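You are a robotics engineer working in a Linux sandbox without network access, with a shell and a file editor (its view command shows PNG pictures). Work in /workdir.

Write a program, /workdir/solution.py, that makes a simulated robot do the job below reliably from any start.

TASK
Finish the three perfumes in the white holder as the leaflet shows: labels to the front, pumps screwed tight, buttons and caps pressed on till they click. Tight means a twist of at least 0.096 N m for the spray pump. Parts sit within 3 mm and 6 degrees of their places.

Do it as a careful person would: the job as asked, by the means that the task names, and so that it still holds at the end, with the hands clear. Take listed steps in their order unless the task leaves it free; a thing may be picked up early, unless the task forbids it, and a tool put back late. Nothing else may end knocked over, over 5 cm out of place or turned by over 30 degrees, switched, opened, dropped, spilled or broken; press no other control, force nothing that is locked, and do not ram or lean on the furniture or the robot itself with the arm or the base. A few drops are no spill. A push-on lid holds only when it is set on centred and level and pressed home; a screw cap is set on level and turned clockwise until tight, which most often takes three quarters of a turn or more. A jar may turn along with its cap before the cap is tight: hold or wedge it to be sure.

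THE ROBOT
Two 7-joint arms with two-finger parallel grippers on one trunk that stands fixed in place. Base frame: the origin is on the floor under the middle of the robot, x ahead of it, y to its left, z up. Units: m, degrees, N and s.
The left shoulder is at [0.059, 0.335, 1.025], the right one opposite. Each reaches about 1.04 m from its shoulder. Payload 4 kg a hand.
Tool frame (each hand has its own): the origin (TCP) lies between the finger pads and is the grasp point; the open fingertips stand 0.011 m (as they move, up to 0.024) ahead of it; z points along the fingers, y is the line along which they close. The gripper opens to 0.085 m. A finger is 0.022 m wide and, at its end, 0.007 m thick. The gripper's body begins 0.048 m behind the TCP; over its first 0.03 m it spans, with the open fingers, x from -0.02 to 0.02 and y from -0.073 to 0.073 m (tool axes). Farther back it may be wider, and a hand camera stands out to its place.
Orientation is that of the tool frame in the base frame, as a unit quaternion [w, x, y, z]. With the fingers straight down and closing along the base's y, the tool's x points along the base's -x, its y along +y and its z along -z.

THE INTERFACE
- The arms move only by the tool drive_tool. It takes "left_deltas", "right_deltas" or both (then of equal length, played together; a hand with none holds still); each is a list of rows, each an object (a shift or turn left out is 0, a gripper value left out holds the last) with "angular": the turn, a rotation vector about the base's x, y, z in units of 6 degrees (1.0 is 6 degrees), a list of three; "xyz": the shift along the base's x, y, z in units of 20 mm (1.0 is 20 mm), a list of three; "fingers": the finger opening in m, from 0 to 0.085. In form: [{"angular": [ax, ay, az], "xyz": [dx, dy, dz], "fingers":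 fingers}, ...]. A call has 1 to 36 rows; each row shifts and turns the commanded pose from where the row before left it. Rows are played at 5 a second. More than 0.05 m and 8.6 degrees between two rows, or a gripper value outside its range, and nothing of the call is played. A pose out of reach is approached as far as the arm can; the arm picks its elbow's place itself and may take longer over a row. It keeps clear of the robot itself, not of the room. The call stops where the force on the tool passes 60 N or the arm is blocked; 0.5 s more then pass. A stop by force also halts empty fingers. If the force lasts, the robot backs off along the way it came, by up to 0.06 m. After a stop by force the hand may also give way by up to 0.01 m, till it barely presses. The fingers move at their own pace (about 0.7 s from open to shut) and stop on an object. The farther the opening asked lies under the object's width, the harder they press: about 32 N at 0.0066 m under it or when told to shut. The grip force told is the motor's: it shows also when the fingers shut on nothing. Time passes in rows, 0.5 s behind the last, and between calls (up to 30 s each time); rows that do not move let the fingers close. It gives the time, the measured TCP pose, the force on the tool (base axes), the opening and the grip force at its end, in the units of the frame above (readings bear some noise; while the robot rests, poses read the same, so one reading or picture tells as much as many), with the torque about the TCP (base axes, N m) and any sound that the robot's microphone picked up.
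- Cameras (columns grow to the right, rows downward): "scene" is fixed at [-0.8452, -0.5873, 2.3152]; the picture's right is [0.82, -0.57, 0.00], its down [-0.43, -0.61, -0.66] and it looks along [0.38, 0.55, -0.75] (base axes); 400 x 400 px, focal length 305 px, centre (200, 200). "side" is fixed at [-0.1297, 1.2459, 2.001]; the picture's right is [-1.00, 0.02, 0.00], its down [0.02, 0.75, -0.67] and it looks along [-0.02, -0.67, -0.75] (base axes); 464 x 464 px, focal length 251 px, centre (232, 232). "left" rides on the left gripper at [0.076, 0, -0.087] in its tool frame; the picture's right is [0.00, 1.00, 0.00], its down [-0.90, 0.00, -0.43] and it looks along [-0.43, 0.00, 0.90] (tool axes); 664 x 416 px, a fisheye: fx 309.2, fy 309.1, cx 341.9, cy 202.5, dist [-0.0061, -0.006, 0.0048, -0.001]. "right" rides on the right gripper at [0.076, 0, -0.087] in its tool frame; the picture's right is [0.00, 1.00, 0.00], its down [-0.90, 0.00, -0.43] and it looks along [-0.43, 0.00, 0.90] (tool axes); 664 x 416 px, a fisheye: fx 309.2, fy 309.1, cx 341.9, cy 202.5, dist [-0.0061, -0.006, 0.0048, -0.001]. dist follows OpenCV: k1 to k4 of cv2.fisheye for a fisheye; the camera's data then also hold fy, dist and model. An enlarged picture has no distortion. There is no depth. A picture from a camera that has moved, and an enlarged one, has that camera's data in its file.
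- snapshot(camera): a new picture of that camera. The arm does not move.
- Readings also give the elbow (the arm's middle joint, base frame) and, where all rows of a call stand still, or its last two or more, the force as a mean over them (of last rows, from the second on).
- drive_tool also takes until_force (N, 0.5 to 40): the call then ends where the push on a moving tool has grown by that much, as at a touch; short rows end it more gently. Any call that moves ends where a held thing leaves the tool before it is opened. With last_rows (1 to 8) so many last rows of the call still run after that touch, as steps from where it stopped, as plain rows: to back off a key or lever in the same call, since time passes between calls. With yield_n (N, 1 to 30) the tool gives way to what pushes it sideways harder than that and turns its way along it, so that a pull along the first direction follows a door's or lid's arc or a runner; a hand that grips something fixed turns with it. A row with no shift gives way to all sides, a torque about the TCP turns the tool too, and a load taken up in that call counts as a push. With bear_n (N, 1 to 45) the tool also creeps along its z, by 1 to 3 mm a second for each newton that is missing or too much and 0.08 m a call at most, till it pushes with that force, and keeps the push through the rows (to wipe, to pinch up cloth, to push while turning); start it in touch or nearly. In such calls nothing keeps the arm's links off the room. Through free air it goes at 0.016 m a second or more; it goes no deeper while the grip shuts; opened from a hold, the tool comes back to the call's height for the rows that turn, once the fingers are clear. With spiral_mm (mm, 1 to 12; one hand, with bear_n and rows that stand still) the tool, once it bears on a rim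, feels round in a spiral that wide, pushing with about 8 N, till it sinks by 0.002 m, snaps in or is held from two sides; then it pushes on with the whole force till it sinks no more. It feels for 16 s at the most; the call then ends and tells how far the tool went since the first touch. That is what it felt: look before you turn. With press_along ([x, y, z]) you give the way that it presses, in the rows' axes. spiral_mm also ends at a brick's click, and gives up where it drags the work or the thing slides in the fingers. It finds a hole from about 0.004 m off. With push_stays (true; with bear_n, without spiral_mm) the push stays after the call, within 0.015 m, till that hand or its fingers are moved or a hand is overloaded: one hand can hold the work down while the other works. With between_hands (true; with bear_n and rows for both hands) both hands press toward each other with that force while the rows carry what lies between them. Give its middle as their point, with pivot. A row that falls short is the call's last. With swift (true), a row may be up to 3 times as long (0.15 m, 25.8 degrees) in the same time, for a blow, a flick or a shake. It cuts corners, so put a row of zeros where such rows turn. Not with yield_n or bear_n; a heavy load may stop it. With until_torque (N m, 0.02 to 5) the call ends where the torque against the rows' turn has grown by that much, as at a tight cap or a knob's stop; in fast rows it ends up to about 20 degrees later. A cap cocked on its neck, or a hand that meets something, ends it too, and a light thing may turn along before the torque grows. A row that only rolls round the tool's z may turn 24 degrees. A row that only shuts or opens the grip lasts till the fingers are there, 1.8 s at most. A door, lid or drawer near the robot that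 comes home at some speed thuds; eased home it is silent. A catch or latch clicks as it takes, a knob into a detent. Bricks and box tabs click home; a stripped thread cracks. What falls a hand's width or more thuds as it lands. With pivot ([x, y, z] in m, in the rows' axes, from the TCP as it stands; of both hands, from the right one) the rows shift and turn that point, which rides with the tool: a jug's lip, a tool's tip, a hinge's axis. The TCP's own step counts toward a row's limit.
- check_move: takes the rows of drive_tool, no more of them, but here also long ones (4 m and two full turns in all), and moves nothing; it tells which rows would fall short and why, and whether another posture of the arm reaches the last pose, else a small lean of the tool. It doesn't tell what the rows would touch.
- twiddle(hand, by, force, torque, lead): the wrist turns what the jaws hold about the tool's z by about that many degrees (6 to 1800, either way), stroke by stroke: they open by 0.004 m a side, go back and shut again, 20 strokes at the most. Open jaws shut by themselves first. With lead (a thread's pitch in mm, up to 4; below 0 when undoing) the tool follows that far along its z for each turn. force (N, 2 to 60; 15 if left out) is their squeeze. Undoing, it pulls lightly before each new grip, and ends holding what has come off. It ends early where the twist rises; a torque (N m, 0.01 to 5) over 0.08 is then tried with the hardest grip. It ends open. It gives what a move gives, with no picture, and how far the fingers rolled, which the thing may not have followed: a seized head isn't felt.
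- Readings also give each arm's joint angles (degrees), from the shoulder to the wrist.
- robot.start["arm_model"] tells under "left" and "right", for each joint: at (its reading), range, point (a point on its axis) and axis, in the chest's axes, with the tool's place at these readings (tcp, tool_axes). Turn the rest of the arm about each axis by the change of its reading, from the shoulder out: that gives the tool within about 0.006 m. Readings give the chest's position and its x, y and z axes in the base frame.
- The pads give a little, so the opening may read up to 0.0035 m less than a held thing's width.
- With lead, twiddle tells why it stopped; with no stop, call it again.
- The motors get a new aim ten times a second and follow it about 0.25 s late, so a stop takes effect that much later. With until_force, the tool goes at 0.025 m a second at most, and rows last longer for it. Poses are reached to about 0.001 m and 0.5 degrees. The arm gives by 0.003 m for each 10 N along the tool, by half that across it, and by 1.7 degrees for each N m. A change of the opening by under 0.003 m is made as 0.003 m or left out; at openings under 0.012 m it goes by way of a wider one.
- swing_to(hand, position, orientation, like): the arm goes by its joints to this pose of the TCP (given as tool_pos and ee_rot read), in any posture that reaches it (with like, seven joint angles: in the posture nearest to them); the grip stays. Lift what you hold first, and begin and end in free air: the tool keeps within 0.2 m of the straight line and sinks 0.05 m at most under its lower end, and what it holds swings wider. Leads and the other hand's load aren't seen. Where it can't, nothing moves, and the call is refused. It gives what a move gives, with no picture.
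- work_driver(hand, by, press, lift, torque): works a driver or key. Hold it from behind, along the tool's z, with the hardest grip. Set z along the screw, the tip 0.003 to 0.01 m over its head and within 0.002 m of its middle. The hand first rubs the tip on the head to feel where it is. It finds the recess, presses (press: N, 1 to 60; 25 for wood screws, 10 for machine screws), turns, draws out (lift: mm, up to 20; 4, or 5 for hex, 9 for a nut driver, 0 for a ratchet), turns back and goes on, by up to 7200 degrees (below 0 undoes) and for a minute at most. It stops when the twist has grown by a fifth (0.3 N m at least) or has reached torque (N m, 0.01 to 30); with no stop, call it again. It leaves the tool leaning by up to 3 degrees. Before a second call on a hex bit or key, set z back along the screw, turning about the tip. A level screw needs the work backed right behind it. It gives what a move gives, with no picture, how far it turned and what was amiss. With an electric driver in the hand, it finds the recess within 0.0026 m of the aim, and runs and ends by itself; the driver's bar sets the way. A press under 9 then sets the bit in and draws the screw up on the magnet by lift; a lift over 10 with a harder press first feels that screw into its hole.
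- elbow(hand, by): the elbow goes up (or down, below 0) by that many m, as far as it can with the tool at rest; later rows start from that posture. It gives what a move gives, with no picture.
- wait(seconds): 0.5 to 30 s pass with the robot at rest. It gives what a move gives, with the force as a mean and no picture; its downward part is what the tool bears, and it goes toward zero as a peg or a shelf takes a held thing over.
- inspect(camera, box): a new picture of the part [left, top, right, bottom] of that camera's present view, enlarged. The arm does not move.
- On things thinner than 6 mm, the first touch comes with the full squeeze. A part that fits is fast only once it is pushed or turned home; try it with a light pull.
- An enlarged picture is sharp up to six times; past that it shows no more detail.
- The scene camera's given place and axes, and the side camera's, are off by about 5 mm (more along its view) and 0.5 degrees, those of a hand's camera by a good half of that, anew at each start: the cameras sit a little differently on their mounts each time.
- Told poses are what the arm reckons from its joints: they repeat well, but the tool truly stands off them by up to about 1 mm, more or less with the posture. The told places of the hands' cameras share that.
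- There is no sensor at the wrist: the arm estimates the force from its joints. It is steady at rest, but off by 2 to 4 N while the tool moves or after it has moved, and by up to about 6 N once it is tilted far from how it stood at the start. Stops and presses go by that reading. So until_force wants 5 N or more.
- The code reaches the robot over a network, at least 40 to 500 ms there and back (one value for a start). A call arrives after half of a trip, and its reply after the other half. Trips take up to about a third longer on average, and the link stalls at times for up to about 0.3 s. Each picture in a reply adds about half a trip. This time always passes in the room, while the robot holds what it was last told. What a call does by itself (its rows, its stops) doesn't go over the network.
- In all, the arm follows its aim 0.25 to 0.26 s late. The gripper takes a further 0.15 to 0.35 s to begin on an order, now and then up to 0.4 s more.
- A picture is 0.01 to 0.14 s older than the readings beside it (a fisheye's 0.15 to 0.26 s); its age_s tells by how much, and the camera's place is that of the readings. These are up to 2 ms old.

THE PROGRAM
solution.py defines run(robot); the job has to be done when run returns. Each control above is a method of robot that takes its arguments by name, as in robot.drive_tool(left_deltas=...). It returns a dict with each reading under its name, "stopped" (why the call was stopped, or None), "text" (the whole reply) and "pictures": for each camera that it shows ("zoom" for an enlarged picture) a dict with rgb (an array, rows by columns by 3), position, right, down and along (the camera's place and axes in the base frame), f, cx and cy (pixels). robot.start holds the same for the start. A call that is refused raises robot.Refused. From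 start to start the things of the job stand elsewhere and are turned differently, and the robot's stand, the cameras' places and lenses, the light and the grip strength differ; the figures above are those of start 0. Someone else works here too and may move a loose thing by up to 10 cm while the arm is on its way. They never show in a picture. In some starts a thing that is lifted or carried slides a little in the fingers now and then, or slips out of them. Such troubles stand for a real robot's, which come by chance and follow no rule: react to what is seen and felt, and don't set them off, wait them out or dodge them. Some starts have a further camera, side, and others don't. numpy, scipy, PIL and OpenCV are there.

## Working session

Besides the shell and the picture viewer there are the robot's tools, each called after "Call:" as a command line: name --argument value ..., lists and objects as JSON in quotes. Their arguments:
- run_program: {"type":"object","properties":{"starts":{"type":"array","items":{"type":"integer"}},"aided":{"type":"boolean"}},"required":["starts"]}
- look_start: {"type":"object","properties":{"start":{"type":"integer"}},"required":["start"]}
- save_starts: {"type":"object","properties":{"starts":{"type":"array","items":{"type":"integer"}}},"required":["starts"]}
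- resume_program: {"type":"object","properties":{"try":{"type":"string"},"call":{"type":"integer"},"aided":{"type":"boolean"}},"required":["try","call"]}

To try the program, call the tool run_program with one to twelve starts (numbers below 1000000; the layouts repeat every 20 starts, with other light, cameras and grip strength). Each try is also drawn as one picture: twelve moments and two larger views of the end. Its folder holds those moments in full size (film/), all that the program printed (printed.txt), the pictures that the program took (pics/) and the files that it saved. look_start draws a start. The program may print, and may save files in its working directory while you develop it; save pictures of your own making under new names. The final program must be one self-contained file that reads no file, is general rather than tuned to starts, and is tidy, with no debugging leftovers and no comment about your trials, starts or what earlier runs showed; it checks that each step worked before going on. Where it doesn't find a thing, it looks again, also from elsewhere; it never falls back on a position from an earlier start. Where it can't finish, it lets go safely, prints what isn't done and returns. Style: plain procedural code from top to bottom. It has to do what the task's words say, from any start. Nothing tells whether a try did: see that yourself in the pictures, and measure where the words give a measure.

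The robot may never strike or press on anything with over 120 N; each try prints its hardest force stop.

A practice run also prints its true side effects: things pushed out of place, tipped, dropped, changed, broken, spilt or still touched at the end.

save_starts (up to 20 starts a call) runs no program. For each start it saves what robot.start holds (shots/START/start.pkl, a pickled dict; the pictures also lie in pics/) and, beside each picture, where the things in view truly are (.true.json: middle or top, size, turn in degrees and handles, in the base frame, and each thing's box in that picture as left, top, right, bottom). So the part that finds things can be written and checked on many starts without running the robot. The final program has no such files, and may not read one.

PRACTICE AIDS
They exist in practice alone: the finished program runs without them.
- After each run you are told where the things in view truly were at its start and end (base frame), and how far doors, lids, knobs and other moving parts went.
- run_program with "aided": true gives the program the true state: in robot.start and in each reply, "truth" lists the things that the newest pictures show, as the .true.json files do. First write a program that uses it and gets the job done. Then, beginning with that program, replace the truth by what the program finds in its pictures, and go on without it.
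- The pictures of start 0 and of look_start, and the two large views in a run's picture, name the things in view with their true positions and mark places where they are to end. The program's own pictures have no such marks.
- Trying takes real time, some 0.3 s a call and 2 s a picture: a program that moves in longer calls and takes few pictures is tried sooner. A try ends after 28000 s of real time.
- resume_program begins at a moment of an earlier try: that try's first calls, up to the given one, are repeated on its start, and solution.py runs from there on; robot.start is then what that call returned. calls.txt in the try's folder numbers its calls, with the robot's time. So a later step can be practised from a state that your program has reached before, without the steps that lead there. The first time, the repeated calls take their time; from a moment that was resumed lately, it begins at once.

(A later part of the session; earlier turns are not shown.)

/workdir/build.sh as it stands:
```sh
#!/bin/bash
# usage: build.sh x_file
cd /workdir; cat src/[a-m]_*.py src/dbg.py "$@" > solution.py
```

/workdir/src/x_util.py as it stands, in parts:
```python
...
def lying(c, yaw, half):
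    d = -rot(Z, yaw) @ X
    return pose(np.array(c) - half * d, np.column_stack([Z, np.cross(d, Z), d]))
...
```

```bash
cd /workdir; cat src/d_shapes.py src/e_fit.py
```

```text
# ------------------------------------------------------------------ shapes
# Sizes in mm. A part's frame has its origin in the middle of its foot (a pump's: of its flange), z up its axis
# and a label toward -x. The frames of the holder and the pump rest lie in their tops.

def frame(x, y, z):
    """The closed outline of a rectangle; one of x, y and z is a number, the others are ranges."""
    flat = [np.isscalar(v) for v in (x, y, z)].index(True)
    a, b = [v for k, v in enumerate((x, y, z)) if k != flat]
    return np.insert(np.array([(a[i], b[j]) for i, j in ((0, 0), (1, 0), (1, 1), (0, 1), (0, 0))], float), flat, (x, y, z)[flat], 1)


def circle(x, y, z, r):
    turn = np.linspace(0, 2 * np.pi, 17)
    return np.column_stack([x + r * np.cos(turn), y + r * np.sin(turn), z + 0 * turn])


def shape(lines=(), rings=(), walls=(), drums=(), boxes=(), glass=()):
    """Straight edges, rings (r, z), round walls (r, z, r, z), solid drums (r, z, z), solid and clear boxes."""
    hulls = [np.array(list(itertools.product(*box))) * MM for box in (*boxes, *glass)]
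    hulls += [np.vstack([circle(0, 0, z, r) for z in ends]) * MM for r, *ends in drums]
    lines = [np.array(line) * MM for line in lines]
    corners = np.vstack(hulls or lines)
    centre = (corners.min(0) + corners.max(0)) / 2
    return dict(lines=lines, rings=np.reshape(rings, (-1, 2)) * MM, walls=np.reshape(walls, (-1, 4)) * MM,
                drums=np.reshape(drums, (-1, 3)) * MM, boxes=np.reshape(boxes, (-1, 3, 2)) * MM, edges={},
                hulls=hulls, corners=corners, centre=centre, radius=np.linalg.norm(corners - centre, axis=1).max())


COLLAR = dict(rings=[(15, 0), (15, 1.2), (11.1, 15), (10, 16), (7, 20), (2, 28)],
              walls=[(11.1, 1.2, 11.1, 15), (7, 16, 7, 20), (2, 20, 2, 28)],
              drums=[(15, 0, 1.2), (11.1, 0, 15), (10, 15, 16), (7, 16, 20), (2, 20, 28)])
SHAPES = {
    'holder': shape([frame((-36, 36), (-125, 125), 0)] + [frame((-16, 16), (y - 24, y + 24), 0) for y in (-80, 0, 80)],
                    boxes=[((-36, 36), (-125, 125), (-25, 0)), ((-12, 12), (-148, 148), (-25, -14))]),
    'rest': shape([frame((-25, 25), (-85, 85), 0)] + [circle(0, y, 0, 4.5) for y in (-58, 0, 58)],
                  boxes=[((-25, 25), (-85, 85), (-60, 0))]),
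    'bottle': shape([frame((-11, 11), (-19, 19), 55), frame(-15, (-18, 18), (21.5, 54.3))],
                    rings=[(7.25, 80), (4.75, 80)], walls=[(7.25, 67, 7.25, 80)], drums=[(7.25, 66, 80)],
                    boxes=[((-11, 11), (-19, 19), (8, 55)), ((-15, -14.6), (-18, 18), (21.5, 54.3))],
                    glass=[((-15, 15), (-23, 23), (0, 66))]),
    'collar': shape(**COLLAR),
    'pump': shape(rings=COLLAR['rings'] + [(1.5, -54), (7.5, 0)],
                  walls=COLLAR['walls'] + [(1.5, -54, 1.5, -14), (1.5, -14, 3.5, -8), (3.5, -8, 3.5, 0)],
                  drums=COLLAR['drums'] + [(1.5, -54, -11), (3.5, -11, 0)]),
    'button': shape(rings=[(3.4, 0), (6.5, 0), (6.5, 15), (5.5, 16)], walls=[(6.5, 0, 6.5, 15)],
                    drums=[(6.5, 0, 15), (5.5, 15, 16)]),
    'cap': shape(rings=[(12.5, 0), (16, 0), (16.2, 2), (16.2, 6), (16, 44), (14, 46)], walls=[(16, 6, 16, 44)],
                 drums=[(16, 0, 44), (14, 44, 46)]),
}


# The middle of each thing as seen from above, its radius there, and the solid that shows its colour.
MARKS = {'holder': ((-25.7, 0, 0), 7, shape(boxes=[((-30, -21), (-4.5, 4.5), (-0.1, 0))])),
         'rest': ((0, 0, 0), 60, shape(boxes=[((-23, 23), (-83, 83), (-0.1, 0))])),
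         'cap': ((0, 0, 25), 19, shape(drums=[(14, 9, 44)])),
         'bottle': ((0, 0, 48), 17, shape(boxes=[((-10, 10), (-18, 18), (50, 55))])),
         'pump': ((0, 0, 8), 12, shape(drums=[(10, 1, 15)])),
         'button': ((0, 0, 8), 7.5, shape(drums=[(5.7, 1, 15)]))}


def fingertip(opening):
    """How far the fingertips stand ahead of the TCP."""
    return 0.0105 + 0.05715 * (np.sqrt(1 - (0.655 - (0.085 - opening) / 0.1143) ** 2) - 0.756)


def jaws(opening):
    """The boxes of the fingers and their links in the tool frame; the two pads come first."""
    y, tip = opening / 2 / MM, fingertip(opening) / MM
    return [((-x, x), sorted((side * (y + a), side * (y + b))), (tip - c, tip - d))
            for x, a, b, c, d in ((11, 0, 7.5, 37.5, 0), (7.5, 7.5, 14, 42, 6.5), (18, 0, 33, 60, 38)) for side in (-1, 1)]


def gripper(opening):
    """The fingers, the hand's body, its camera and the wrist."""
    return shape(boxes=jaws(opening) + [((-20, 20), (-75, 75), (-100, -50)), ((-56, 100), (-16, 16), (-125, -85)),
                                        ((-47, 47), (-47, 47), (-330, -100)), ((0, 85), (-45, 45), (-200, -137))])


def pad_edges(opening):
    """The edges of the finger pads that the hand's own camera sees."""
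    y, tip = opening / 2 / MM, fingertip(opening) / MM
    lines = [[(11, dy, 7), (11, dy, 36.3)] for dy in (0, 1.5, 6.62)] + [
        [(11, 2, 37.33), (11, 6.1, 37.33)], [(-5, 0, 0), (5, 0, 0)], [(-11, 0, 7), (-11, 0, 36.3)],
        [(9.62, 1, 1.38), (9.62, 5.9, 1.38)], [(-10, 0, 37.33), (10, 0, 37.33)]]
    return shape([[(x, side * (y + dy), tip - dz) for x, dy, dz in line] for line in lines for side in (-1, 1)])


def along(line, spacing):
    """Evenly spaced points on the pieces of a line, and the way it runs at each."""
    pieces = [(a, b, max(1, round(np.linalg.norm(b - a) / spacing))) for a, b in zip(line, line[1:])]
    return np.vstack([np.hstack([a + np.outer((np.arange(n) + 0.5) / n, b - a), np.tile(unit(b - a), (n, 1))])
                      for a, b, n in pieces])


def edges(form, eye, spacing):
    """Points on a shape's edges, and on the outline of its round walls as seen from `eye`, with their directions."""
    if spacing not in form['edges']:
        sharp = [along(line, spacing) for line in form['lines']]
        for r, z in form['rings']:
            turn = np.linspace(0, 2 * np.pi, max(8, round(2 * np.pi * r / spacing)), endpoint=False)
            sharp.append(np.column_stack([r * np.cos(turn), r * np.sin(turn), z + 0 * turn, -np.sin(turn), np.cos(turn), 0 * turn]))
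        walls = [along(wall.reshape(2, 2), spacing) for wall in form['walls']]
        form['edges'][spacing] = np.vstack(sharp), np.vstack(walls + [np.zeros((0, 4))])
    sharp, walls = form['edges'][spacing]
    cosine = (walls[:, 0] + walls[:, 2] / walls[:, 3] * (eye[2] - walls[:, 1])) / max(np.hypot(*eye[:2]), 1e-6)
    r, z, dr, dz = np.tile(walls[abs(cosine) < 1], (2, 1)).T
    turn = np.arctan2(eye[1], eye[0]) + np.outer((1, -1), np.arccos(cosine[abs(cosine) < 1])).ravel()
    c, s = np.cos(turn), np.sin(turn)
    return np.hsplit(np.vstack([sharp, np.column_stack([r * c, r * s, z, dr * c, dr * s, dz])]), 2)


def hidden(form, points, eye, grow=-0.00015):
    """Which points the shape's solids hide from `eye`; all in the shape's frame."""
    p, d = points[:, None], (eye - points)[:, None] + 1e-12
    near, far = np.sort((form['boxes'] + [-grow, grow] - p[..., None]) / d[..., None], -1).transpose(3, 0, 1, 2)
    blocked = (np.maximum(near.max(-1), 0) < np.minimum(far.min(-1), 1)).any(1)
    a, b = (d[..., :2] ** 2).sum(-1), (p[..., :2] * d[..., :2]).sum(-1)
    root = np.sqrt(np.maximum(b * b - a * ((p[..., :2] ** 2).sum(-1) - (form['drums'][:, 0] + grow) ** 2), 0))
    near, far = np.sort((form['drums'][:, 1:] + [-grow, grow] - p[..., 2:]) / d[..., 2:], -1).transpose(2, 0, 1)
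    return blocked | (np.maximum(np.maximum(near, (-b - root) / a), 0) < np.minimum(far, (-b + root) / a)).any(1)


# ------------------------------------------------- fitting shapes to pictures

def eye_in(view, T):
    return (view['T'][:3, 3] - T[:3, 3]) @ T[:3, :3]


def pixel_size(view, point):
    return (point - view['T'][:3, 3]) @ view['T'][:3, 2] / view['f']


def outline(view, form, T, spacing):
    """A shape's visible edge points, their pixels and the directions across the edges in the picture."""
    eye = eye_in(view, T)
    points, ways = edges(form, eye, spacing)
    seen = ~hidden(form, points, eye)
    points, ways = place(T, points[seen]), ways[seen] @ T[:3, :3].T
    sight = unit(place(T, form['centre']) - view['T'][:3, 3])
    for other, where in view['covers']:
        offset = place(where, other['centre']) - view['T'][:3, 3]
        if offset @ offset - (offset @ sight) ** 2 < (other['radius'] + form['radius']) ** 2:
            seen = ~hidden(other, (points - where[:3, 3]) @ where[:3, :3], eye_in(view, where), 0.0003)
            points, ways = points[seen], ways[seen]
    pixels = project(view, points)
    run = (project(view, points + 1e-4 * ways) - pixels) * pixel_size(view, points)[:, None] / 1e-4
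    seen = (np.linalg.norm(run, axis=1) > 0.3) & (pixels > 4).all(1) & (pixels < np.array(view['rgb'].shape[1::-1]) - 4).all(1)
    return points[seen], pixels[seen], unit(run[seen, ::-1]) * [1, -1]


def tones(view, blur=1.0):
    """Log brightness, red over green and green over blue."""
    logs = np.log(cv2.GaussianBlur(view['rgb'].astype(np.float32), (0, 0), blur) + 12)
    return logs @ np.array([[1 / 3, 1, 0], [1 / 3, -1, 1], [1 / 3, 0, -1]], np.float32)


def edge_maps(view, blur):
    """How clear an edge there is at each pixel, from 0 to 1, for eight directions."""
    if blur not in view['maps']:
        dy, dx = np.gradient(tones(view, blur) * np.float32([1, 1.5, 1]) * blur, axis=(0, 1))
        across = np.array([np.linalg.norm(np.cos(a) * dx + np.sin(a) * dy, axis=-1) for a in np.arange(8) * np.pi / 8])
        clear = np.maximum(across - np.roll(across, 4, 0), 0)
        view['maps'][blur] = (clear ** 2 / (clear ** 2 + (0.025 + 2 * np.median(across[:, ::5, ::5])) ** 2)).astype(np.float32), (dx, dy)
    return view['maps'][blur]


def direction(normals):
    return np.round(np.arctan2(normals[:, 1], normals[:, 0]) / np.pi * 8).astype(int) % 8


def search(views, form, poses, shifts, grain):
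    """Slide a shape from each pose by the shifts; gives the best fit as (weight of evidence, pose)."""
    found = []
    for T in poses:
        centre, weight = place(T, form['centre']), np.zeros(len(shifts))
        for view in views:
            maps = edge_maps(view, max(1.0, round(grain / pixel_size(view, poses[0][:3, 3]) / 2)))[0]
            _, pixels, normals = outline(view, form, T, 2 * grain)
            slides, cells = (np.round(p).astype(int) @ (1, maps.shape[2]) for p in (project(view, centre + shifts) - project(view, centre), pixels))
            weight += (maps.take(cells + direction(normals) * maps[0].size + slides[:, None], mode='clip') - FAINT).sum(1) * 2 * grain
        found.append((weight.max(), moved(T, shifts[weight.argmax()])))
    return max(found, key=lambda fit: fit[0])


def nearest_edges(view, points, pixels, normals, reach):
    """How far across the outline the picture's edge lies at each point (m), and how clear it is."""
    size = pixel_size(view, points)
    blur = 1.0 if reach < 6 * size.mean() else 2.0
    maps, slopes = edge_maps(view, blur)
    steps = np.arange(-np.ceil(reach / size.mean()) - 1, np.ceil(reach / size.mean()) + 1.1, 0.5)
    u, v = (pixels[:, None] + steps[:, None] * normals[:, None]).astype(np.float32).transpose(2, 0, 1)
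    dx, dy = (cv2.remap(slope, u, v, cv2.INTER_LINEAR) for slope in slopes)
    steep = np.linalg.norm(dx * normals[:, None, :1] + dy * normals[:, None, 1:], axis=-1)
    clear = map_coordinates(maps, [direction(normals)[:, None] + 0 * u, v, u], order=1)
    peak = (steep >= np.roll(steep, 1, 1)) & (steep > np.roll(steep, -1, 1)) & (abs(steps) < steps[-1] - 0.4)
    merit = peak * clear * np.exp(-0.5 * (steps * size[:, None] / reach) ** 2)
    n, k = np.arange(len(pixels)), np.clip((merit * steep ** 0.3).argmax(1), 1, len(steps) - 2)
    a, b, c = steep[n, k - 1], steep[n, k], steep[n, k + 1]
    return (steps[k] + 0.5 * np.clip((a - c) / (2 * (a - 2 * b + c) - 1e-9), -0.5, 0.5)) * size, merit[n, k]


def nudged(T, axes, change):
    return axes @ pose(change[:3] * MM, rot(change[3:])) @ np.linalg.inv(axes) @ T


def refine(views, form, T, axes, slack, reach):
    """Draw a shape onto the edges in the pictures. It may shift along and turn about `axes` by about `slack` (mm, degrees).

    Gives the pose, the mean clearness of its edges and their weight of evidence."""
    slack, change = np.array(slack, float), np.zeros(6)
    finest = max(0.0003, 0.8 * min(pixel_size(view, T[:3, 3]) for view in views))
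    for reach in np.r_[np.geomspace(max(reach, finest), finest, 5), finest]:
        rows = []
        for view in views:
            points, pixels, normals = outline(view, form, nudged(T, axes, change), 0.001)
            if len(points):
                slopes = [((project(view, place(nudged(np.eye(4), axes, 0.01 * step), points)) - pixels) * normals).sum(1)
                          * pixel_size(view, points) / 0.01 for step in np.eye(6)]
                rows.append(np.column_stack([*slopes, *nearest_edges(view, points, pixels, normals, reach)]))
        if not rows:
            return T, 0.0, 0.0
        rows = np.vstack(rows)
        slopes, offsets, clear, step = rows[:, :6] * slack, rows[:, 6], rows[:, 7], np.zeros(6)
        for _ in range(4):
            weight = clear / (1 + ((offsets - slopes @ step) / (0.4 * reach)) ** 2) / (2 * finest) ** 2
            step = np.linalg.solve(slopes.T * weight @ slopes + np.eye(6), slopes.T * weight @ offsets - change / (slack + 1e-9))
        change = change + step * slack
    return nudged(T, axes, change), clear.sum() / (len(clear) + 5), (clear - FAINT).sum() * 0.001


def calibrate(hand, view):
    """Find how a hand's camera really sits on its mount from a picture of the open fingers."""
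    form, camera, grid = pad_edges(view['width']), view['T'], np.arange(-6, 6.1, 0.5) * MM
    view = dict(view, covers=[])
    shifts = np.array(list(itertools.product(grid, grid))) @ camera[:3, :2].T
    poses = [moved(view['tool'], depth * MM * camera[:3, 2]) for depth in range(-12, 13, 2)]
    T = search([view], form, poses, shifts, 0.0006)[1]
    T, clear, _ = refine([view], form, T, camera, (4, 4, 6, 0.35, 0.35, 0.35), 0.0015)
    S['fix'][hand] = S['fix'][hand] @ np.linalg.inv(camera) @ view['tool'] @ np.linalg.inv(T) @ camera
    return clear
```

```bash
cd /workdir; cat src/f_find.py
```

```text
# ------------------------------------------------------------ finding things

def pixel_grid(view):
    return np.moveaxis(np.indices(view['rgb'].shape[:2])[::-1], 0, -1)


def learn_table(hand, views):
    """The table's hue as this hand's camera shows it."""
    samples = []
    for view in views:
        x, y, _ = np.moveaxis(cast(view, pixel_grid(view), TABLE), -1, 0)
        samples.append(tones(view)[(0.5 < x) & (x < 0.8) & (-0.15 < y) & (y < 0.5)])
    S['hue'][hand] = np.median(np.vstack(samples), 0)[1:]


def shades(view):
    """Each pixel's tone against the table's."""
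    if 'shades' not in view['maps']:
        tone = tones(view, 1.2) - np.float32([0, *S['hue'][view['hand']]])
        alike = np.linalg.norm(tone[..., 1:], axis=-1) < 0.08
        tone[..., 0] -= np.median(tone[alike, 0]) if alike.sum() > 2000 else np.percentile(tone[..., 0], 70)
        view['maps']['shades'] = tone
    return view['maps']['shades']


def silhouette(view, form, T, grow=0):
    mask = np.zeros(view['rgb'].shape[:2], np.uint8)
    for points in form['hulls']:
        points = place(T, points)
        points = points[(points - view['T'][:3, 3]) @ view['T'][:3, 2] > 0.02]
        if len(points) > 2:
            cv2.fillConvexPoly(mask, cv2.convexHull(np.round(project(view, points)).astype(np.int32)), 1)
    kernel = cv2.getStructuringElement(cv2.MORPH_ELLIPSE, (2 * abs(grow) + 1,) * 2)
    return (cv2.dilate if grow > 0 else cv2.erode)(mask, kernel) > 0


def foreign(view):
    """The pixels that do not look like the table."""
    if 'foreign' not in view['maps']:
        light, red, yellow = np.moveaxis(shades(view), -1, 0)
        view['maps']['foreign'] = np.hypot(red / 0.07, (yellow + 0.08 * np.minimum(light, 0)) / 0.13) > 1
    return view['maps']['foreign']


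def lookup(view, mask, points):
    """A mask's value at the pictures of points, and False outside the picture."""
    u, v = np.moveaxis(project(view, points).astype(np.float32), -1, 0)
    return cv2.remap(mask.astype(np.uint8), u, v, cv2.INTER_NEAREST) > 0


def ground():
    """The middles of the map's cells, 4 mm apart, at the table's height."""
    x, y = np.meshgrid(np.arange(MAP[0][0], MAP[1][0], 0.004), np.arange(MAP[0][1], MAP[1][1], 0.004), indexing='ij')
    return np.dstack([x + 0.002, y + 0.002, TABLE + 0 * x])


def learn_edges(views):
    """The table's front edge and its right one."""
    cells = ground()
    bare = np.any([lookup(view, ~foreign(view), cells) for view in views], 0)
    _, labels, stats, _ = cv2.connectedComponentsWithStats(cv2.erode(bare.astype(np.uint8), np.ones((3, 3))))
    top = labels == 1 + stats[1:, cv2.CC_STAT_AREA].argmax()
    S['edges'] = (np.percentile(cells[top.argmax(0)[top.any(0)], 0, 0], 30) - 0.006,
                  np.percentile(cells[0, top.argmax(1)[top.any(1)], 1], 30) - 0.006)


def on_table(points, margin=0.0):
    return (points[..., 0] > S['edges'][0] + margin) & (points[..., 1] > S['edges'][1] + margin) & (points[..., 0] < 0.97)


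def painted(view, tone):
    """The pixels that are close to a tone."""
    if tone not in view['maps']:
        distance = np.linalg.norm((shades(view) - np.float32(tone)) * np.float32([0.3, 1.3, 1]), axis=-1)
        view['maps'][tone] = foreign(view) & (distance < 0.12 + 0.25 * np.hypot(*tone[1:]))
    return view['maps'][tone]


def upright(T):
    return T[2, 2] > 0.9


def form_of(kind, T):
    """The shape that a thing shows: a standing pump has its tube hidden."""
    return SHAPES['collar' if kind == 'pump' and upright(T) else kind]


def middle(kind, T):
    return place(T, np.array(MARKS[kind][0]) * MM)


def attitudes(kind):
    """The ways in which a thing can rest on a surface at height 0, the likeliest first."""
    lying, flipped = rot(Y, -90), rot(Y, 180)
    turns = {'bottle': [np.eye(3), lying, rot(Y, 90), lying @ rot(Z, 90), lying @ rot(Z, -90)], 'pump': [rot(Y, -104.5)],
             'cap': [lying, np.eye(3), flipped], 'button': [lying, np.eye(3), flipped]}.get(kind, [np.eye(3)])
    points = SHAPES[kind]['corners']
    return [pose(-(R @ MARKS[kind][0] * MM) * [1, 1, 0] - (points @ R[2]).min() * Z, R) for R in turns]


def spun(T, point, degrees):
    """A pose turned about the vertical through a point."""
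    return pose(point, rot(Z, degrees)) @ pose(-np.asarray(point)) @ T


def flat_grid(radius, step):
    side = np.arange(-round(radius / step), round(radius / step) + 1) * step
    return np.array([(x, y, 0) for x in side for y in side if np.hypot(x, y) <= radius + step / 2])


def in_view(view, point, border=15):
    pixel, ahead = project(view, point), (point - view['T'][:3, 3]) @ view['T'][:3, 2]
    return ahead > 0.03 and (pixel > border).all() and (pixel < np.array(view['rgb'].shape[1::-1]) - border).all()


def among(view, things):
    """The same picture, knowing that these things may hide others in it."""
    covers = [(dict(form_of(kind, T), boxes=form_of(kind, T)['boxes'][:1]), T) for (_, kind), T in things.items()
              if in_view(view, T[:3, 3], -250)]
    return dict(view, covers=view['covers'] + covers)


def unexplained(view, things, rim=0.002):
    """The pixels on the table that show neither the table nor a known thing."""
    mask = foreign(view) & on_table(cast(view, pixel_grid(view), TABLE), 0.005)
    for form, T in view['covers'][:1] + [(form_of(kind, T), T) for (_, kind), T in things.items()]:
        if in_view(view, T[:3, 3], -400):
            mask = mask & ~silhouette(view, form, T, round(rim / pixel_size(view, T[:3, 3])))
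    return mask


def spots(mask, radius, least):
    """The middles of the patches of about this radius (pixels) in a mask."""
    shrink = max(1, int(radius / 5))
    small = cv2.resize(mask.astype(np.float32), None, fx=1 / shrink, fy=1 / shrink, interpolation=cv2.INTER_AREA)
    inner, outer = (cv2.GaussianBlur(small, (0, 0), radius / shrink * k, borderType=cv2.BORDER_CONSTANT) for k in (0.7, 1.4))
    peak = inner - outer
    v, u = np.nonzero((peak > least) & (peak >= cv2.dilate(peak, np.ones((9, 9)))))
    return (np.column_stack([u, v]) + 0.5) * shrink - 0.5


def fit_near(views, kind, T, radius, turn):
    """The best fit of a thing that rests as in T, within a distance of it and an angle about the vertical."""
    form = form_of(kind, T)
    turn = 0 if abs(T[2, 2]) > 0.9 and not form['lines'] else turn
    step, grain = np.clip(0.25 / form['radius'], 5, 15), max(0.0008, radius / 14, form['radius'] / 70)
    for radius, turn, step in ((radius, turn, step), (2 * grain, min(turn, 0.7 * step), step / 4)):
        poses = [spun(T, middle(kind, T), a) for a in np.arange(-(turn // step), turn // step + 1) * step]
        evidence, T = search(views, form, poses, flat_grid(radius, grain), grain)
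    return evidence, T


def sharpen(views, kind, T, reach=0.0015):
    return refine(views, form_of(kind, T), T, pose(middle(kind, T)), (3, 3, 0.3, 0, 0, 5), reach)


def shares(views, kind, T):
    """For each of a kind's colours, how much of a thing's surface shows it."""
    masks = [(view, silhouette(view, MARKS[kind][2], T)) for view in views]
    total = max(1, sum(mask.sum() for _, mask in masks))
    return {colour: sum(painted(view, tone)[mask].sum() for view, mask in masks) / total for colour, tone in PAINTS[kind].items()}


def apart(view, mask, kind, T):
    """How well a thing's silhouette fills a patch of the mask, and ends with it."""
    step = max(1, round(0.002 / pixel_size(view, T[:3, 3])))
    inner, outer = silhouette(view, MARKS[kind][2], T, -step // 2), silhouette(view, form_of(kind, T), T, step)
    ring = cv2.dilate(outer.astype(np.uint8), np.ones((8 * step + 1,) * 2)).astype(bool) & ~outer
    return 0.4 * foreign(view)[inner].sum() / max(1, inner.sum()) - mask[ring].sum() / max(1, ring.sum())


def first_guesses(view, mask, kind, colours, thorough):
    """The points at which a picture may show a thing of this kind."""
    size = pixel_size(view, cast(view, (view['cx'], view['cy']), TABLE + 0.02))
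    radius = MARKS[kind][1] * MM / size
    if PAINTS[kind] is METALS:
        _, labels, stats, _ = cv2.connectedComponentsWithStats(mask.astype(np.uint8))
        pixels = spots(mask & (thorough | (stats[labels, cv2.CC_STAT_AREA] * size ** 2 < 0.0016)), radius, 0.15 if thorough else 0.24)
        there = cv2.blur(shades(view), (5, 5))[tuple(pixels.astype(int).T[::-1])]
        pixels = pixels[abs(there[:, 1] - 0.25 * there[:, 2]) < 0.12]
    else:
        pixels = np.vstack([spots(mask & painted(view, PAINTS[kind][colour]), radius, 0.13) for colour in colours])
    return list(cast(view, pixels, TABLE + middle(kind, attitudes(kind)[0])[2]))


def candidates(views, kind, colours, things, thorough):
    """Places where the pictures show a thing of this kind, as (merit, pose), the best first."""
    masks, size = [unexplained(view, things) for view in views], MARKS[kind][1] * MM
    points = [p for view, mask in zip(views, masks) for p in first_guesses(view, mask, kind, colours, thorough)]
    ways = attitudes(kind)[:1 if kind == 'bottle' and not thorough else None]
    guesses = [([moved(A, [*p[:2], TABLE]) for A in ways], 0.85 * size, 180) for n, p in enumerate(points)
               if all(np.linalg.norm(p - q) > 0.4 * size for q in points[:n])]
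    if kind == 'pump' and REST in things:
        guesses += [([things[REST] @ pose(y * Y)], 0.004, 0) for y in (-0.058, 0, 0.058)]
    found = []
    for poses, radius, turn in guesses:
        seen = [n for n, view in enumerate(views) if in_view(view, middle(kind, poses[0]), min(size, 0.015) / pixel_size(view, poses[0][:3, 3]) + 8)]
        if seen:
            T = max((fit_near([views[n] for n in seen], kind, T, radius, turn) for T in poses), key=lambda fit: fit[0])[1]
            fits = [sharpen([views[n]], kind, fit_near([views[n]], kind, T, 0.003, 0)[1]) for n in seen]
            merits = [(clear, apart(views[n], masks[n], kind, there)) for n, (there, clear, _) in zip(seen, fits) if clear]
            if merits:
                found.append((np.mean(merits, 0).sum(), max(fits, key=lambda fit: fit[2])[0]))
    found.sort(key=lambda fit: -fit[0])
    return [fit for n, fit in enumerate(found)
            if all(np.linalg.norm(middle(kind, fit[1]) - middle(kind, other[1])) > 1.4 * size for other in found[:n])]


def identify(views, things, wanted, thorough):
    """Add to `things` those of the wanted ones that the pictures show; the large kinds come first."""
    for kind in PAINTS:
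        colours = [colour for colour, other in wanted if other == kind and (colour, kind) not in things]
        if colours:
            seen = [among(view, things) for view in views]
            found = [(merit, T) for merit, T in candidates(seen, kind, colours, things, thorough) if merit > SURE[kind]]
            worth = np.zeros((len(colours), len(found) + len(colours)))
            for n, (merit, T) in enumerate(found):
                share = shares([view for view in views if in_view(view, middle(kind, T))], kind, T)
                worth[:, n] = [merit + share[colour] if share[colour] > 0.12 or kind == 'pump' else -1 for colour in colours]
            for row, n in zip(*linear_sum_assignment(worth, maximize=True)):
                if n < len(found):
                    things[colours[row], kind] = found[n][1]
```

```bash
cd /workdir; cat src/g_clear.py src/h_look.py src/dbg.py src/x_util.py src/x_collect.py; cat dev.py data.py
```

```text
# ------------------------------------------------------------- keeping clear
# What stands on the table is kept as a map of heights in mm, with cells of 1 mm.

def map_clutter(views, things):
    """Map all that is not part of the job: low things near the robot, boards that lean back farther off."""
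    cells = ground()
    bare = np.any([lookup(view, ~foreign(view), cells) for view in views], 0)
    unseen = ~np.any([lookup(view, np.ones(view['rgb'].shape[:2]), cells) for view in views], 0) & (cells[..., 0] > 0.9)
    other = (np.any([lookup(view, unexplained(view, things, 0.005), cells) for view in views], 0) | unseen) & ~bare
    other = cv2.morphologyEx(other.astype(np.uint8), cv2.MORPH_OPEN, np.ones((3, 3)))
    other = cv2.morphologyEx(other, cv2.MORPH_CLOSE, np.ones((3, 3))) > 0
    depth = np.arange(len(cells))[:, None] * 4
    depth = cv2.dilate((depth - np.maximum.accumulate(depth * ~other)).astype(np.uint16), np.ones((1, 11)))
    S['clutter'] = (other * np.clip(2 * depth * (cells[..., 0] > 0.76), 50, 280)).astype(np.uint16)


def cell(points):
    return ((np.asarray(points)[..., :2] - MAP[0]) / MM).astype(int)


def skylines(without=()):
    """The map of heights, grown by each of the margins."""
    top = np.kron(S['clutter'], np.ones((4, 4), np.uint16))
    solids = [place(T, hull) for key, T in S['things'].items() if key not in without for hull in form_of(key[1], T)['hulls']]
    for solid in sorted(solids, key=lambda solid: solid[:, 2].max()):
        cv2.fillConvexPoly(top, cv2.convexHull(cell(solid)[:, ::-1].astype(np.int32)), round((solid[:, 2].max() - TABLE) / MM))
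    return [cv2.dilate(top + (top > 0) * np.uint16(m), cv2.getStructuringElement(cv2.MORPH_ELLIPSE, (2 * m + 1,) * 2)) for m in MARGINS]


def above(skyline, points):
    """How far the points lie above the map."""
    i, j = np.moveaxis(cell(points), -1, 0)
    return points[..., 2] - TABLE - MM * skyline[i.clip(0, skyline.shape[0] - 1), j.clip(0, skyline.shape[1] - 1)]


def room(maps, points):
    """The widest margin (mm) by which the points are clear of everything, or 0."""
    if points[:, 2].min() < TABLE + 0.001:
        return 0
    return next((m for m, skyline in zip(MARGINS[::-1], maps[::-1]) if above(skyline, points).min() > 0), 0)


def skin(box, spacing):
    sides = [np.linspace(a, b, 2 + int((b - a) / spacing)) for a, b in box]
    points = np.stack(np.meshgrid(*sides), -1).reshape(-1, 3)
    return points[((points == box[:, 0]) | (points == box[:, 1])).any(1)]


@functools.cache
def hand_points(opening):
    """Points all over the hand; its body gets some room to spare."""
    boxes = gripper(opening)['boxes']
    return np.vstack([skin(box, 0.004) for box in boxes[:4]] + [skin(box, 0.007) for box in boxes[4:6]]
                     + [skin(box + [-0.005, 0.005], 0.012) for box in boxes[6:]])


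def part_points(kind, hold):
    """Points all over a part in the hand."""
    return place(hold, np.vstack([skin(np.column_stack([hull.min(0), hull.max(0)]), 0.006) for hull in SHAPES[kind]['hulls']]))


def sweep(a, b):
    """Poses between two (x, y, z, heading, tilt, lean) vectors."""
    n = int(max(1, np.ceil(np.abs(b[3:] - a[3:]).max() / 45)))
    return [pose(v[:3], hand_turn(*v[3:])) for v in np.linspace(a, b, n + 1)[1:]]


def twist(hand, T):
    """How far the hand's heading is from the middle of the wrist's range."""
    return wrap(hand_angles(T[:3, :3])[0] - bearing(hand, T[:3, 3]))


def ways(hand, start, goal, maps, points, loaded):
    """Paths that go straight up, across and straight down. A loaded hand stays low and over the table."""
    a, b = (np.r_[T[:3, 3], hand_angles(T[:3, :3])] for T in (start, goal))
    turn = twist(hand, goal) + bearing(hand, b[:3]) - twist(hand, start) - bearing(hand, a[:3])
    outward = ((a[:3] + b[:3]) / 2 - S['shoulder'][hand]) * [1, 1, 0]
    halfway = S['shoulder'][hand] + unit(outward) * np.clip(np.linalg.norm(outward), 0.48, 0.56)
    halfway[0] = max(halfway[0], S['edges'][0] + 0.06 if loaded else 0)
    for turn in [turn, turn - 360 * np.sign(turn)][:1 + (abs(turn) > 20)]:
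        b[3] = a[3] + turn
        for direct in (True, False):
            for z in np.arange(TABLE if loaded else TRANSIT, 1.15, 0.012):
                first, last = (np.r_[v[:2], max(v[2], z), v[3:]] for v in (a, b))
                stops = [np.r_[halfway[:2], (first[2] + last[2]) / 2, v[3], (a[4:] + b[4:]) / 2 * loaded] for v in (a, b)]
                stops = [first, last] if direct else [first, *stops, last]
                across = [at_height(start, first[2])] + [T for u, v in zip(stops, stops[1:]) for T in sweep(u, v)]
                steps = [across[0]] + [T for _, T in rows_through(across[0], across[1:], 0.012, 5)]
                if not all(0.26 < stretch(hand, T) < 0.731 for T in steps[1:]):
                    continue
                if all(above(maps[-1], place(T, points)).min() > 0.008 for T in steps):
                    yield across + [goal]
                    break


def travel(hand, goal, then=(), fingers=None):
    """Go through free air to `goal`, in a posture from which the poses `then` can be reached."""
    loaded = S['held'] is not None
    points = hand_points(round(max(width(hand), fingers or 0), 3))
    if loaded:
        points = np.vstack([points, part_points(S['held'][0][1], S['held'][1])])
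    for way in ways(hand, S['aim'][hand], goal, skylines(), points, loaded):
        if feasible(hand, way + list(then)):
            for leg, opening in ((way[:1], None), (way[1:-1], fingers), (way[-1:], None)):
                if opening or any(not np.allclose(T, S['aim'][hand], atol=3e-4) for T in leg):
                    if drive(hand, leg, 0.025 if loaded else 0.04, opening)['stopped']:
                        raise Trouble('a move was stopped: %s' % S['now']['stopped'])
            return True
    return False


def park(hand):
    """Take a hand out of the other's way."""
    goal = pose((0.46, 0.52 * np.sign(S['shoulder'][hand][1]), 1.05), hand_turn(0))
    if hand in S['out'] and not travel(hand, goal):
        raise Trouble('the %s hand cannot be moved aside' % hand)
    S['out'].discard(hand)


def use(hand):
    park(HANDS[1 - HANDS.index(hand)])
    S['out'].add(hand)


def strain(hand, T):
    """How awkward a pose is for an arm; infinite if it is out of reach."""
    if not in_reach(hand, T):
        return np.inf
    return (max(0, stretch(hand, T) - 0.66) / 0.06) ** 2 + (abs(twist(hand, T)) / 150) ** 4


# ------------------------------------------------------------------ looking

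def prepare(hand):
    """Calibrate a hand's camera, with the bare table behind the fingers."""
    use(hand)
    for y in (0.44, 0.3, 0.15) if hand == 'left' else (-0.12, -0.04, -0.2):
        if travel(hand, pose((0.6, y, 1.02), hand_turn(0, 45)), fingers=0.085):
            S['tag'] = 'finger'
            if calibrate(hand, zoom(hand, place(tool(hand), 0.005 * Z), 0.12)) > 0.65:
                return
            S['fix'][hand] = np.eye(4)
    raise Trouble('the %s camera does not show its fingers' % hand)


def tiles(shift):
    """Pictures of the whole table from above."""
    views = []
    for hand, row in (('left', (0.66, 0.44, 0.22, 0.0)), ('right', (-0.22, -0.44))):
        if hand not in S['hue']:
            prepare(hand)
        use(hand)
        for y in row:
            spot = np.array([0.575, y, 1.09]) + shift
            if travel(hand, pose(spot, hand_turn(0, 17)), fingers=0.085):
                S['tag'] = 'tile'
                views.append(zoom(hand, np.array([0.68, spot[1], TABLE]), 0.44))
    return views


def survey(shift=(0, 0, 0)):
    """Find every thing that is not yet in its place, and map the rest of the table."""
    views = tiles(shift)
    if not S['hue']:
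        for hand in HANDS:
            learn_table(hand, [view for view in views if view['hand'] == hand])
        learn_edges(views)
    things = {key: T for key, T in S['things'].items() if key in S['fitted']}
    wanted = [(colour, kind) for kind in PAINTS for colour in PAINTS[kind]]
    for thorough in (False, True):
        identify(views, things, wanted, thorough)
    map_clutter(views, things)
    S['things'] = things


def peer(point, sides, slant, size, without=()):
    """A close picture of a point from one of the sides (compass angles, the best first), slanted from the vertical."""
    maps, options = skylines(without), []
    for rank, side in enumerate(sides):
        eye = point + rot(Z, side) @ (np.tan(np.radians(slant)), 0, 1) * (1.03 - point[2])
        hiding = 3 * (above(maps[1], np.linspace(point, eye, 100)[2:]).min() < 0)
        for hand, heading, tilt in itertools.product(HANDS, range(0, 360, 30), (0, 20, 40)):
            R = hand_turn(heading, tilt)
            T = pose(eye - R @ S['mount'][hand][:3, 3], R)
            right, down, ahead = (point - eye) @ (T @ S['mount'][hand])[:3, :3]
            if -0.45 * ahead < down < 0.05 * ahead and abs(right) < 0.6 * ahead and in_reach(hand, T):
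                effort = np.linalg.norm(rotvec(R @ tool(hand)[:3, :3].T)) / 180 + 0.5 * (hand not in S['out'])
                options.append((hiding + 0.3 * (rank // 2) + strain(hand, T) + effort, hand, T))
    for _, hand, T in sorted(options, key=lambda option: option[0])[:12]:
        use(hand)
        if travel(hand, T):
            return zoom(hand, point, size)
    raise Trouble('there is no way to look closely')

import pickle, time
LOG = open('log.txt', 'w')
def log(*a):
    print(*[np.round(x, 4).tolist() if isinstance(x, np.ndarray) else (round(x, 4) if isinstance(x, float) else x) for x in a], file=LOG, flush=True)
_zoom = zoom
CNT = [0]
def zoom(hand, centre, size):
    v = _zoom(hand, centre, size)
    CNT[0] += 1
    w = {k: x for k, x in v.items() if k not in ('rgb', 'maps', 'covers')}
    w['png'] = cv2.imencode('.jpg', v['rgb'][:, :, ::-1], [1, 97, cv2.IMWRITE_JPEG_SAMPLING_FACTOR, cv2.IMWRITE_JPEG_SAMPLING_FACTOR_444])[1]
    w['fix'] = S['fix'][hand]; w['centre'] = centre; w['truth'] = S['now'].get('truth'); w['tag'] = S.get('tag'); w['world'] = {k: S.get(k) for k in ('things', 'hue', 'edges', 'held', 'fitted')}
    pickle.dump(w, open('v%03d.pkl' % CNT[0], 'wb'))
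    log('  zoom', CNT[0], hand, S.get('tag'))
    return v
_note = note
def note(hand, reply, aim=None):
    r = _note(hand, reply, aim)
    extra = {k: v for k, v in reply.items() if not k.startswith(('left_', 'right_', 'chest', 'left joints', 'right joints', 'stopped in')) and k not in ('t', 'text', 'pictures', 'truth', 'stopped')}
    log('   ', hand[0], reply['t'], tool(hand)[:3, 3], np.round(hand_angles(tool(hand)[:3, :3]), 1), 'err', None if aim is None else np.round(1000 * (tool(hand) - aim)[:3, 3], 1), 'F', force(hand), 'M', reply[hand + '_ft_torque'], 'w', width(hand), reply['stopped'] or '', extra or '')
    return r
_feasible = feasible
def feasible(hand, path):
    rows = [row for row, _ in rows_through(S['aim'][hand], path)]
    try:
        t = S['robot'].check_move(**{hand + '_deltas': rows})['text']
    except S['robot'].Refused as e:
        log('    refused', e); return False
    if 'fall short' in t: log('    check', len(rows), t[:150])
    return 'fall short' not in t
def tip(w):
    s = 0.655 - (0.085 - w) / 0.1143
    return 0.0105 + 0.05715 * (np.sqrt(1 - s * s) - 0.756)
def say(r): log('      TEXT', ' | '.join(l for l in r['text'].split('\n') if not l.startswith(('left_', 'right_', 'chest', 't:', 'left joints', 'right joints'))))
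def still(hand, n=3, **o):
    r = note(hand, S['robot'].drive_tool(**{hand + '_deltas': [{'xyz': [0, 0, 0]}] * n}, **o)); return r
def truth(name, near):
    t = [t for c in ('scene','left','right') for t in S['robot'].snapshot(camera=c)['truth'] if t['name'] == name]
    t = min(t, key=lambda t: np.linalg.norm(np.array(t['centre'][:2]) - near[:2])); log('TRUTH', t['centre'], t['yaw'], t['tilt'], t['foot_top_z']); return t
def begin2(robot):
    S.clear()
    S.update(robot=robot, now=robot.start, still=True, aim={}, shoulder={}, mount={}, fix={}, lens={})
    for hand in HANDS:
        S['aim'][hand] = tool(hand)
        S['shoulder'][hand] = np.array([0.059, 0.335 if hand == 'left' else -0.335, 1.025])
        pic = robot.snapshot(camera=hand)['pictures'][hand]
        robot.start.setdefault('pictures', {})[hand] = pic
        S['mount'][hand] = np.linalg.inv(tool(hand)) @ camera_pose(pic)
        S['fix'][hand] = np.eye(4)
def lying(c, yaw, half):
    d = -rot(Z, yaw) @ X
    return pose(np.array(c) - half * d, np.column_stack([Z, np.cross(d, Z), d]))
def upright(G, p, heading):
    R = G[:3, :3]
    cur = hand_angles(R)[0]
    return pose(p, rot(Z, heading - cur)) @ G
def run(robot):
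    begin(robot)
    survey()
    for key, T in sorted(S['things'].items(), key=lambda kv: -kv[1][1, 3]):
        log(key, T[:3, 3])
        kind = key[1]
        if kind in STEPS:
            d = T[:3, 0] if upright(T) else T[:3, 2]
            az = np.degrees(np.arctan2(d[1], d[0]))
            S['tag'] = key
            for n in range(2 if kind == 'button' else 1):
                sides = [az + a + b for a in (0, 30, -30, 60, -60, 90) for b in (0, 180)]
                if n:
                    sides = [az0 + 180 + a for a in (0, 0, 30, -30, 60, -60, 90, -90)]
                v = peer(middle(kind, T), sides, 35, 0.07 if kind == 'button' else 0.15, [key])
                e = v['T'][:3, 3] - T[:3, 3]
                az0 = np.degrees(np.arctan2(e[1], e[0]))
import sys,glob,os
for f in sorted(glob.glob('/workdir/src/[a-m]_*.py')): exec(compile(open(f).read(),f,'exec'),globals())
from load import load
from mont import mont
import pickle
def prep(v,fix=None,covers=True):
    v=dict(v,maps={},covers=[(shape(boxes=jaws(v['width'])),v['tool'])] if covers else [])
    if fix is not None: v['T']=v['T']@fix
    return v
def draw(v,items,scale=1,gamma=1.0):
    im=cv2.resize((255*(v['rgb'][:,:,::-1]/255)**gamma).astype(np.uint8),None,fx=scale,fy=scale,interpolation=cv2.INTER_CUBIC)
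    for it in items:
        form,T=it[:2]; col=it[2] if len(it)>2 else (0,0,255)
        _,px,_=outline(v,form,T,0.001 if pixel_size(v,T[:3,3])<0.0004*scale else 0.002)
        for u,w in (px+0.5)*scale-0.5: cv2.circle(im,(int(round(u*8)),int(round(w*8))),7,col,-1,cv2.LINE_AA,3)
    return im
from dev import *
import json
def tiles(s,run='019'):
    vs=[load(f) for f in sorted(glob.glob(f'runs/{run}_start{s}/v*.pkl'))]
    S['fix']={h:np.eye(4) for h in HANDS}; info=[]
    for h in HANDS:
        v=[v for v in vs if v['tag']=='finger' and v['hand']==h][0]
        c=calibrate(h,prep(v)); info.append((h,round(c,2),np.round(S['fix'][h][:3,3]*1000,1).tolist(),np.round(rotvec(S['fix'][h][:3,:3]),2).tolist()))
    return [prep(v,S['fix'][v['hand']]) for v in vs if v['tag']=='tile'],info
def truth(s):
    out={}
    for f in glob.glob(f'shots/{s%20}/pics/*.true.json'):
        for t in json.load(open(f))['things']: out[(t['name'],tuple(t['centre']))]=t
    return list(out.values())
SETS=[(s,'019') for s in range(10)]+[(s,'008') for s in (10,13,16)]
if __name__=='__main__':
    for s,r in SETS:
        vs,info=tiles(s,r); print(s,info,len(truth(s)))
        pickle.dump([{k:x for k,x in v.items() if k not in('maps','covers')} for v in vs],open(f'/tmp/tiles{s}.pkl','wb'))
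def cached(s): return [prep(v) for v in pickle.load(open(f'/tmp/tiles{s}.pkl','rb'))]
def setup(s):
    vs=cached(s); S['hue']={}
    for h in HANDS: learn_table(h,[v for v in vs if v['hand']==h])
    learn_edges(vs)
    return vs
def axis_pose(c,d,half):
    d=unit(np.array(d,float)); x=unit(Z-d*d[2]); return pose(np.array(c)-half*d,np.column_stack([x,np.cross(d,x),d]))
def true_poses(s):
    out=[]
    for t in truth(s):
        c=np.array(t['centre']); n=t['name']; h=rot(Z,t['yaw'])@X
        if n=='square bottle': out.append(('bottle',[pose([*c[:2],TABLE],rot(Z,t['yaw']+90))]))
        if n=='pump rest': out.append(('rest',[pose([*c[:2],0.8],rot(Z,t['yaw']+90))]))
        if n=='tall overcap': out.append(('cap',[axis_pose([*c[:2],TABLE+0.0161],-h,0.023)]))
        if n=='spray button': out.append(('button',[axis_pose([*c[:2],TABLE+0.0065],h,0.008) if t['tilt']>45 else pose([*c[:2],TABLE])]))
        if n=='spray pump':
            if t['tilt']<45: out.append(('collar',[pose([*c[:2],0.8])]))
            else: out.append(('pump',[axis_pose(c,rot(Z,a)@rot(Y,14.5)@X,-0.013) for a in range(0,360,5)]))
    return out
```

```bash
cd /workdir; python - <<'E'
s=open('src/x_util.py').read()
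i=s.index('def lying(')
open('src/x_util.py','w').write(s[:i])
E
./build.sh src/x_collect.py; cat load.py vw.py mont.py; ls runs | tail -8
```

```text
import pickle,cv2,glob,numpy as np
def load(f):
    v=pickle.load(open(f,'rb')); v['rgb']=cv2.imdecode(v.pop('png'),1)[:,:,::-1].copy(); v['file']=f; return v
from dev import *
d=sys.argv[1]; cols=int(sys.argv[2]); size=int(sys.argv[3]); idx=[int(a) for a in sys.argv[4:]]
fs=[f'runs/{d}/v{i:03d}.pkl' for i in idx] if idx else sorted(glob.glob(f'runs/{d}/v*.pkl'))
ims=[]
for f in fs:
    v=load(f); im=v['rgb'][:,:,::-1].copy(); cv2.putText(im,f[-7:-4]+' '+str(v['tag']),(5,24),0,0.8,(0,0,255),2); ims.append(im)
mont(ims,cols,size)
import sys,cv2,numpy as np
def mont(files,cols,size,out='view/a.png',rot=False):
    ims=[]
    for f in files:
        im=cv2.imread(f) if isinstance(f,str) else f
        if im is None: im=np.zeros((size,size,3),np.uint8)
        if rot: im=cv2.rotate(im,cv2.ROTATE_180)
        s=size/max(im.shape[:2]); im=cv2.resize(im,None,fx=s,fy=s,interpolation=cv2.INTER_AREA if s<1 else cv2.INTER_CUBIC).copy()
        if isinstance(f,str): cv2.putText(im,f.split('/')[-1][:-4],(4,14),0,0.45,(0,0,255),1)
        ims.append(im)
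    h=max(i.shape[0] for i in ims)
    ims=[cv2.copyMakeBorder(i,0,h-i.shape[0],0,max(0,size-i.shape[1]),0)[:,:size] for i in ims]
    while len(ims)%cols: ims.append(np.zeros_like(ims[0]))
    cv2.imwrite(out,np.vstack([np.hstack(ims[i:i+cols]) for i in range(0,len(ims),cols)]))
if __name__=='__main__':
    mont(sys.argv[3:],int(sys.argv[1]),int(sys.argv[2]))
019_start6
019_start7
019_start8
019_start9
020_start11
020_start12
020_start14
020_start15
```

Call:
run_program --starts '[11]'

```text
start 11: the program ran to its end; ended at 177 s after 127 calls; force stops 0; side effects: none; picture: runs/021_start11/film.png
truly, at the start (base frame, m): square bottle middle [0.52, 0.249, 0.78], turned -85.0 degrees; square bottle middle [0.581, 0.095, 0.78], turned -3.0 degrees; square bottle middle [0.59, 0.523, 0.78], turned 129.0 degrees; spray pump middle [0.665, -0.211, 0.757], turned -63.0 degrees; spray button middle [0.526, 0.193, 0.746], turned -130.0 degrees; tall overcap middle [0.766, 0.046, 0.756], turned 44.0 degrees; spray pump middle [0.574, -0.008, 0.757], turned -67.0 degrees; spray button middle [0.57, 0.274, 0.748], turned -94.0 degrees; tall overcap middle [0.775, 0.241, 0.756], turned 2.0 degrees; spray pump middle [0.658, -0.081, 0.787], turned -90.0 degrees; spray button middle [0.587, 0.228, 0.746], turned 175.0 degrees; tall overcap middle [0.542, -0.071, 0.756], turned -164.0 degrees; pump rest middle [0.658, -0.081, 0.77], turned -90.0 degrees; leaflet middle [0.941, 0.156, 0.873], turned -92.0 degrees
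truly, at the end (base frame, m): square bottle middle [0.52, 0.249, 0.78], turned -85.0 degrees; square bottle middle [0.581, 0.095, 0.78], turned -3.0 degrees; square bottle middle [0.59, 0.523, 0.78], turned 129.0 degrees; spray pump middle [0.665, -0.211, 0.757], turned -63.0 degrees; spray button middle [0.526, 0.193, 0.746], turned -130.0 degrees; tall overcap middle [0.766, 0.046, 0.756], turned 44.0 degrees; spray pump middle [0.574, -0.008, 0.757], turned -67.0 degrees; spray button middle [0.57, 0.274, 0.748], turned -94.0 degrees; tall overcap middle [0.775, 0.241, 0.756], turned 2.0 degrees; spray pump middle [0.658, -0.081, 0.787], turned -90.0 degrees; spray button middle [0.587, 0.228, 0.746], turned 175.0 degrees; tall overcap middle [0.542, -0.071, 0.756], turned -164.0 degrees; pump rest middle [0.658, -0.081, 0.77], turned -90.0 degrees
```

```bash
cd /workdir; python vw.py 021_start11 5 330 $(seq 9 23); grep -v '^    [lr] ' runs/021_start11/log.txt | cut -c1-170 | head -60
```

```text
  zoom 1 left finger
  zoom 2 left tile
  zoom 3 left tile
  zoom 4 left tile
  zoom 5 left tile
  zoom 6 right finger
  zoom 7 right tile
  zoom 8 right tile
('purple', 'bottle') [0.5897, 0.5223, 0.74]
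  zoom 9 right ('purple', 'bottle')
('green', 'button') [0.5698, 0.2737, 0.74]
  zoom 10 right ('green', 'button')
  zoom 11 right ('green', 'button')
('pink', 'bottle') [0.5205, 0.2486, 0.74]
  zoom 12 right ('pink', 'bottle')
('green', 'cap') [0.7988, 0.2424, 0.756]
  zoom 13 right ('green', 'cap')
('white', 'holder') [0.6848, 0.2295, 0.7649]
('purple', 'button') [0.5943, 0.2269, 0.7465]
  zoom 14 right ('purple', 'button')
  zoom 15 right ('purple', 'button')
('pink', 'button') [0.5207, 0.1873, 0.7465]
  zoom 16 right ('pink', 'button')
  zoom 17 left ('pink', 'button')
('green', 'bottle') [0.5798, 0.0954, 0.74]
  zoom 18 left ('green', 'bottle')
('pink', 'cap') [0.7814, 0.0625, 0.756]
  zoom 19 left ('pink', 'cap')
('green', 'pump') [0.587, -0.0135, 0.7548]
  zoom 20 left ('green', 'pump')
('purple', 'cap') [0.5645, -0.0655, 0.756]
  zoom 21 left ('purple', 'cap')
('wooden', 'rest') [0.6578, -0.0814, 0.8001]
('purple', 'pump') [0.6586, -0.0818, 0.8001]
  zoom 22 left ('purple', 'pump')
('pink', 'pump') [0.6777, -0.2145, 0.7548]
  zoom 23 left ('pink', 'pump')
```

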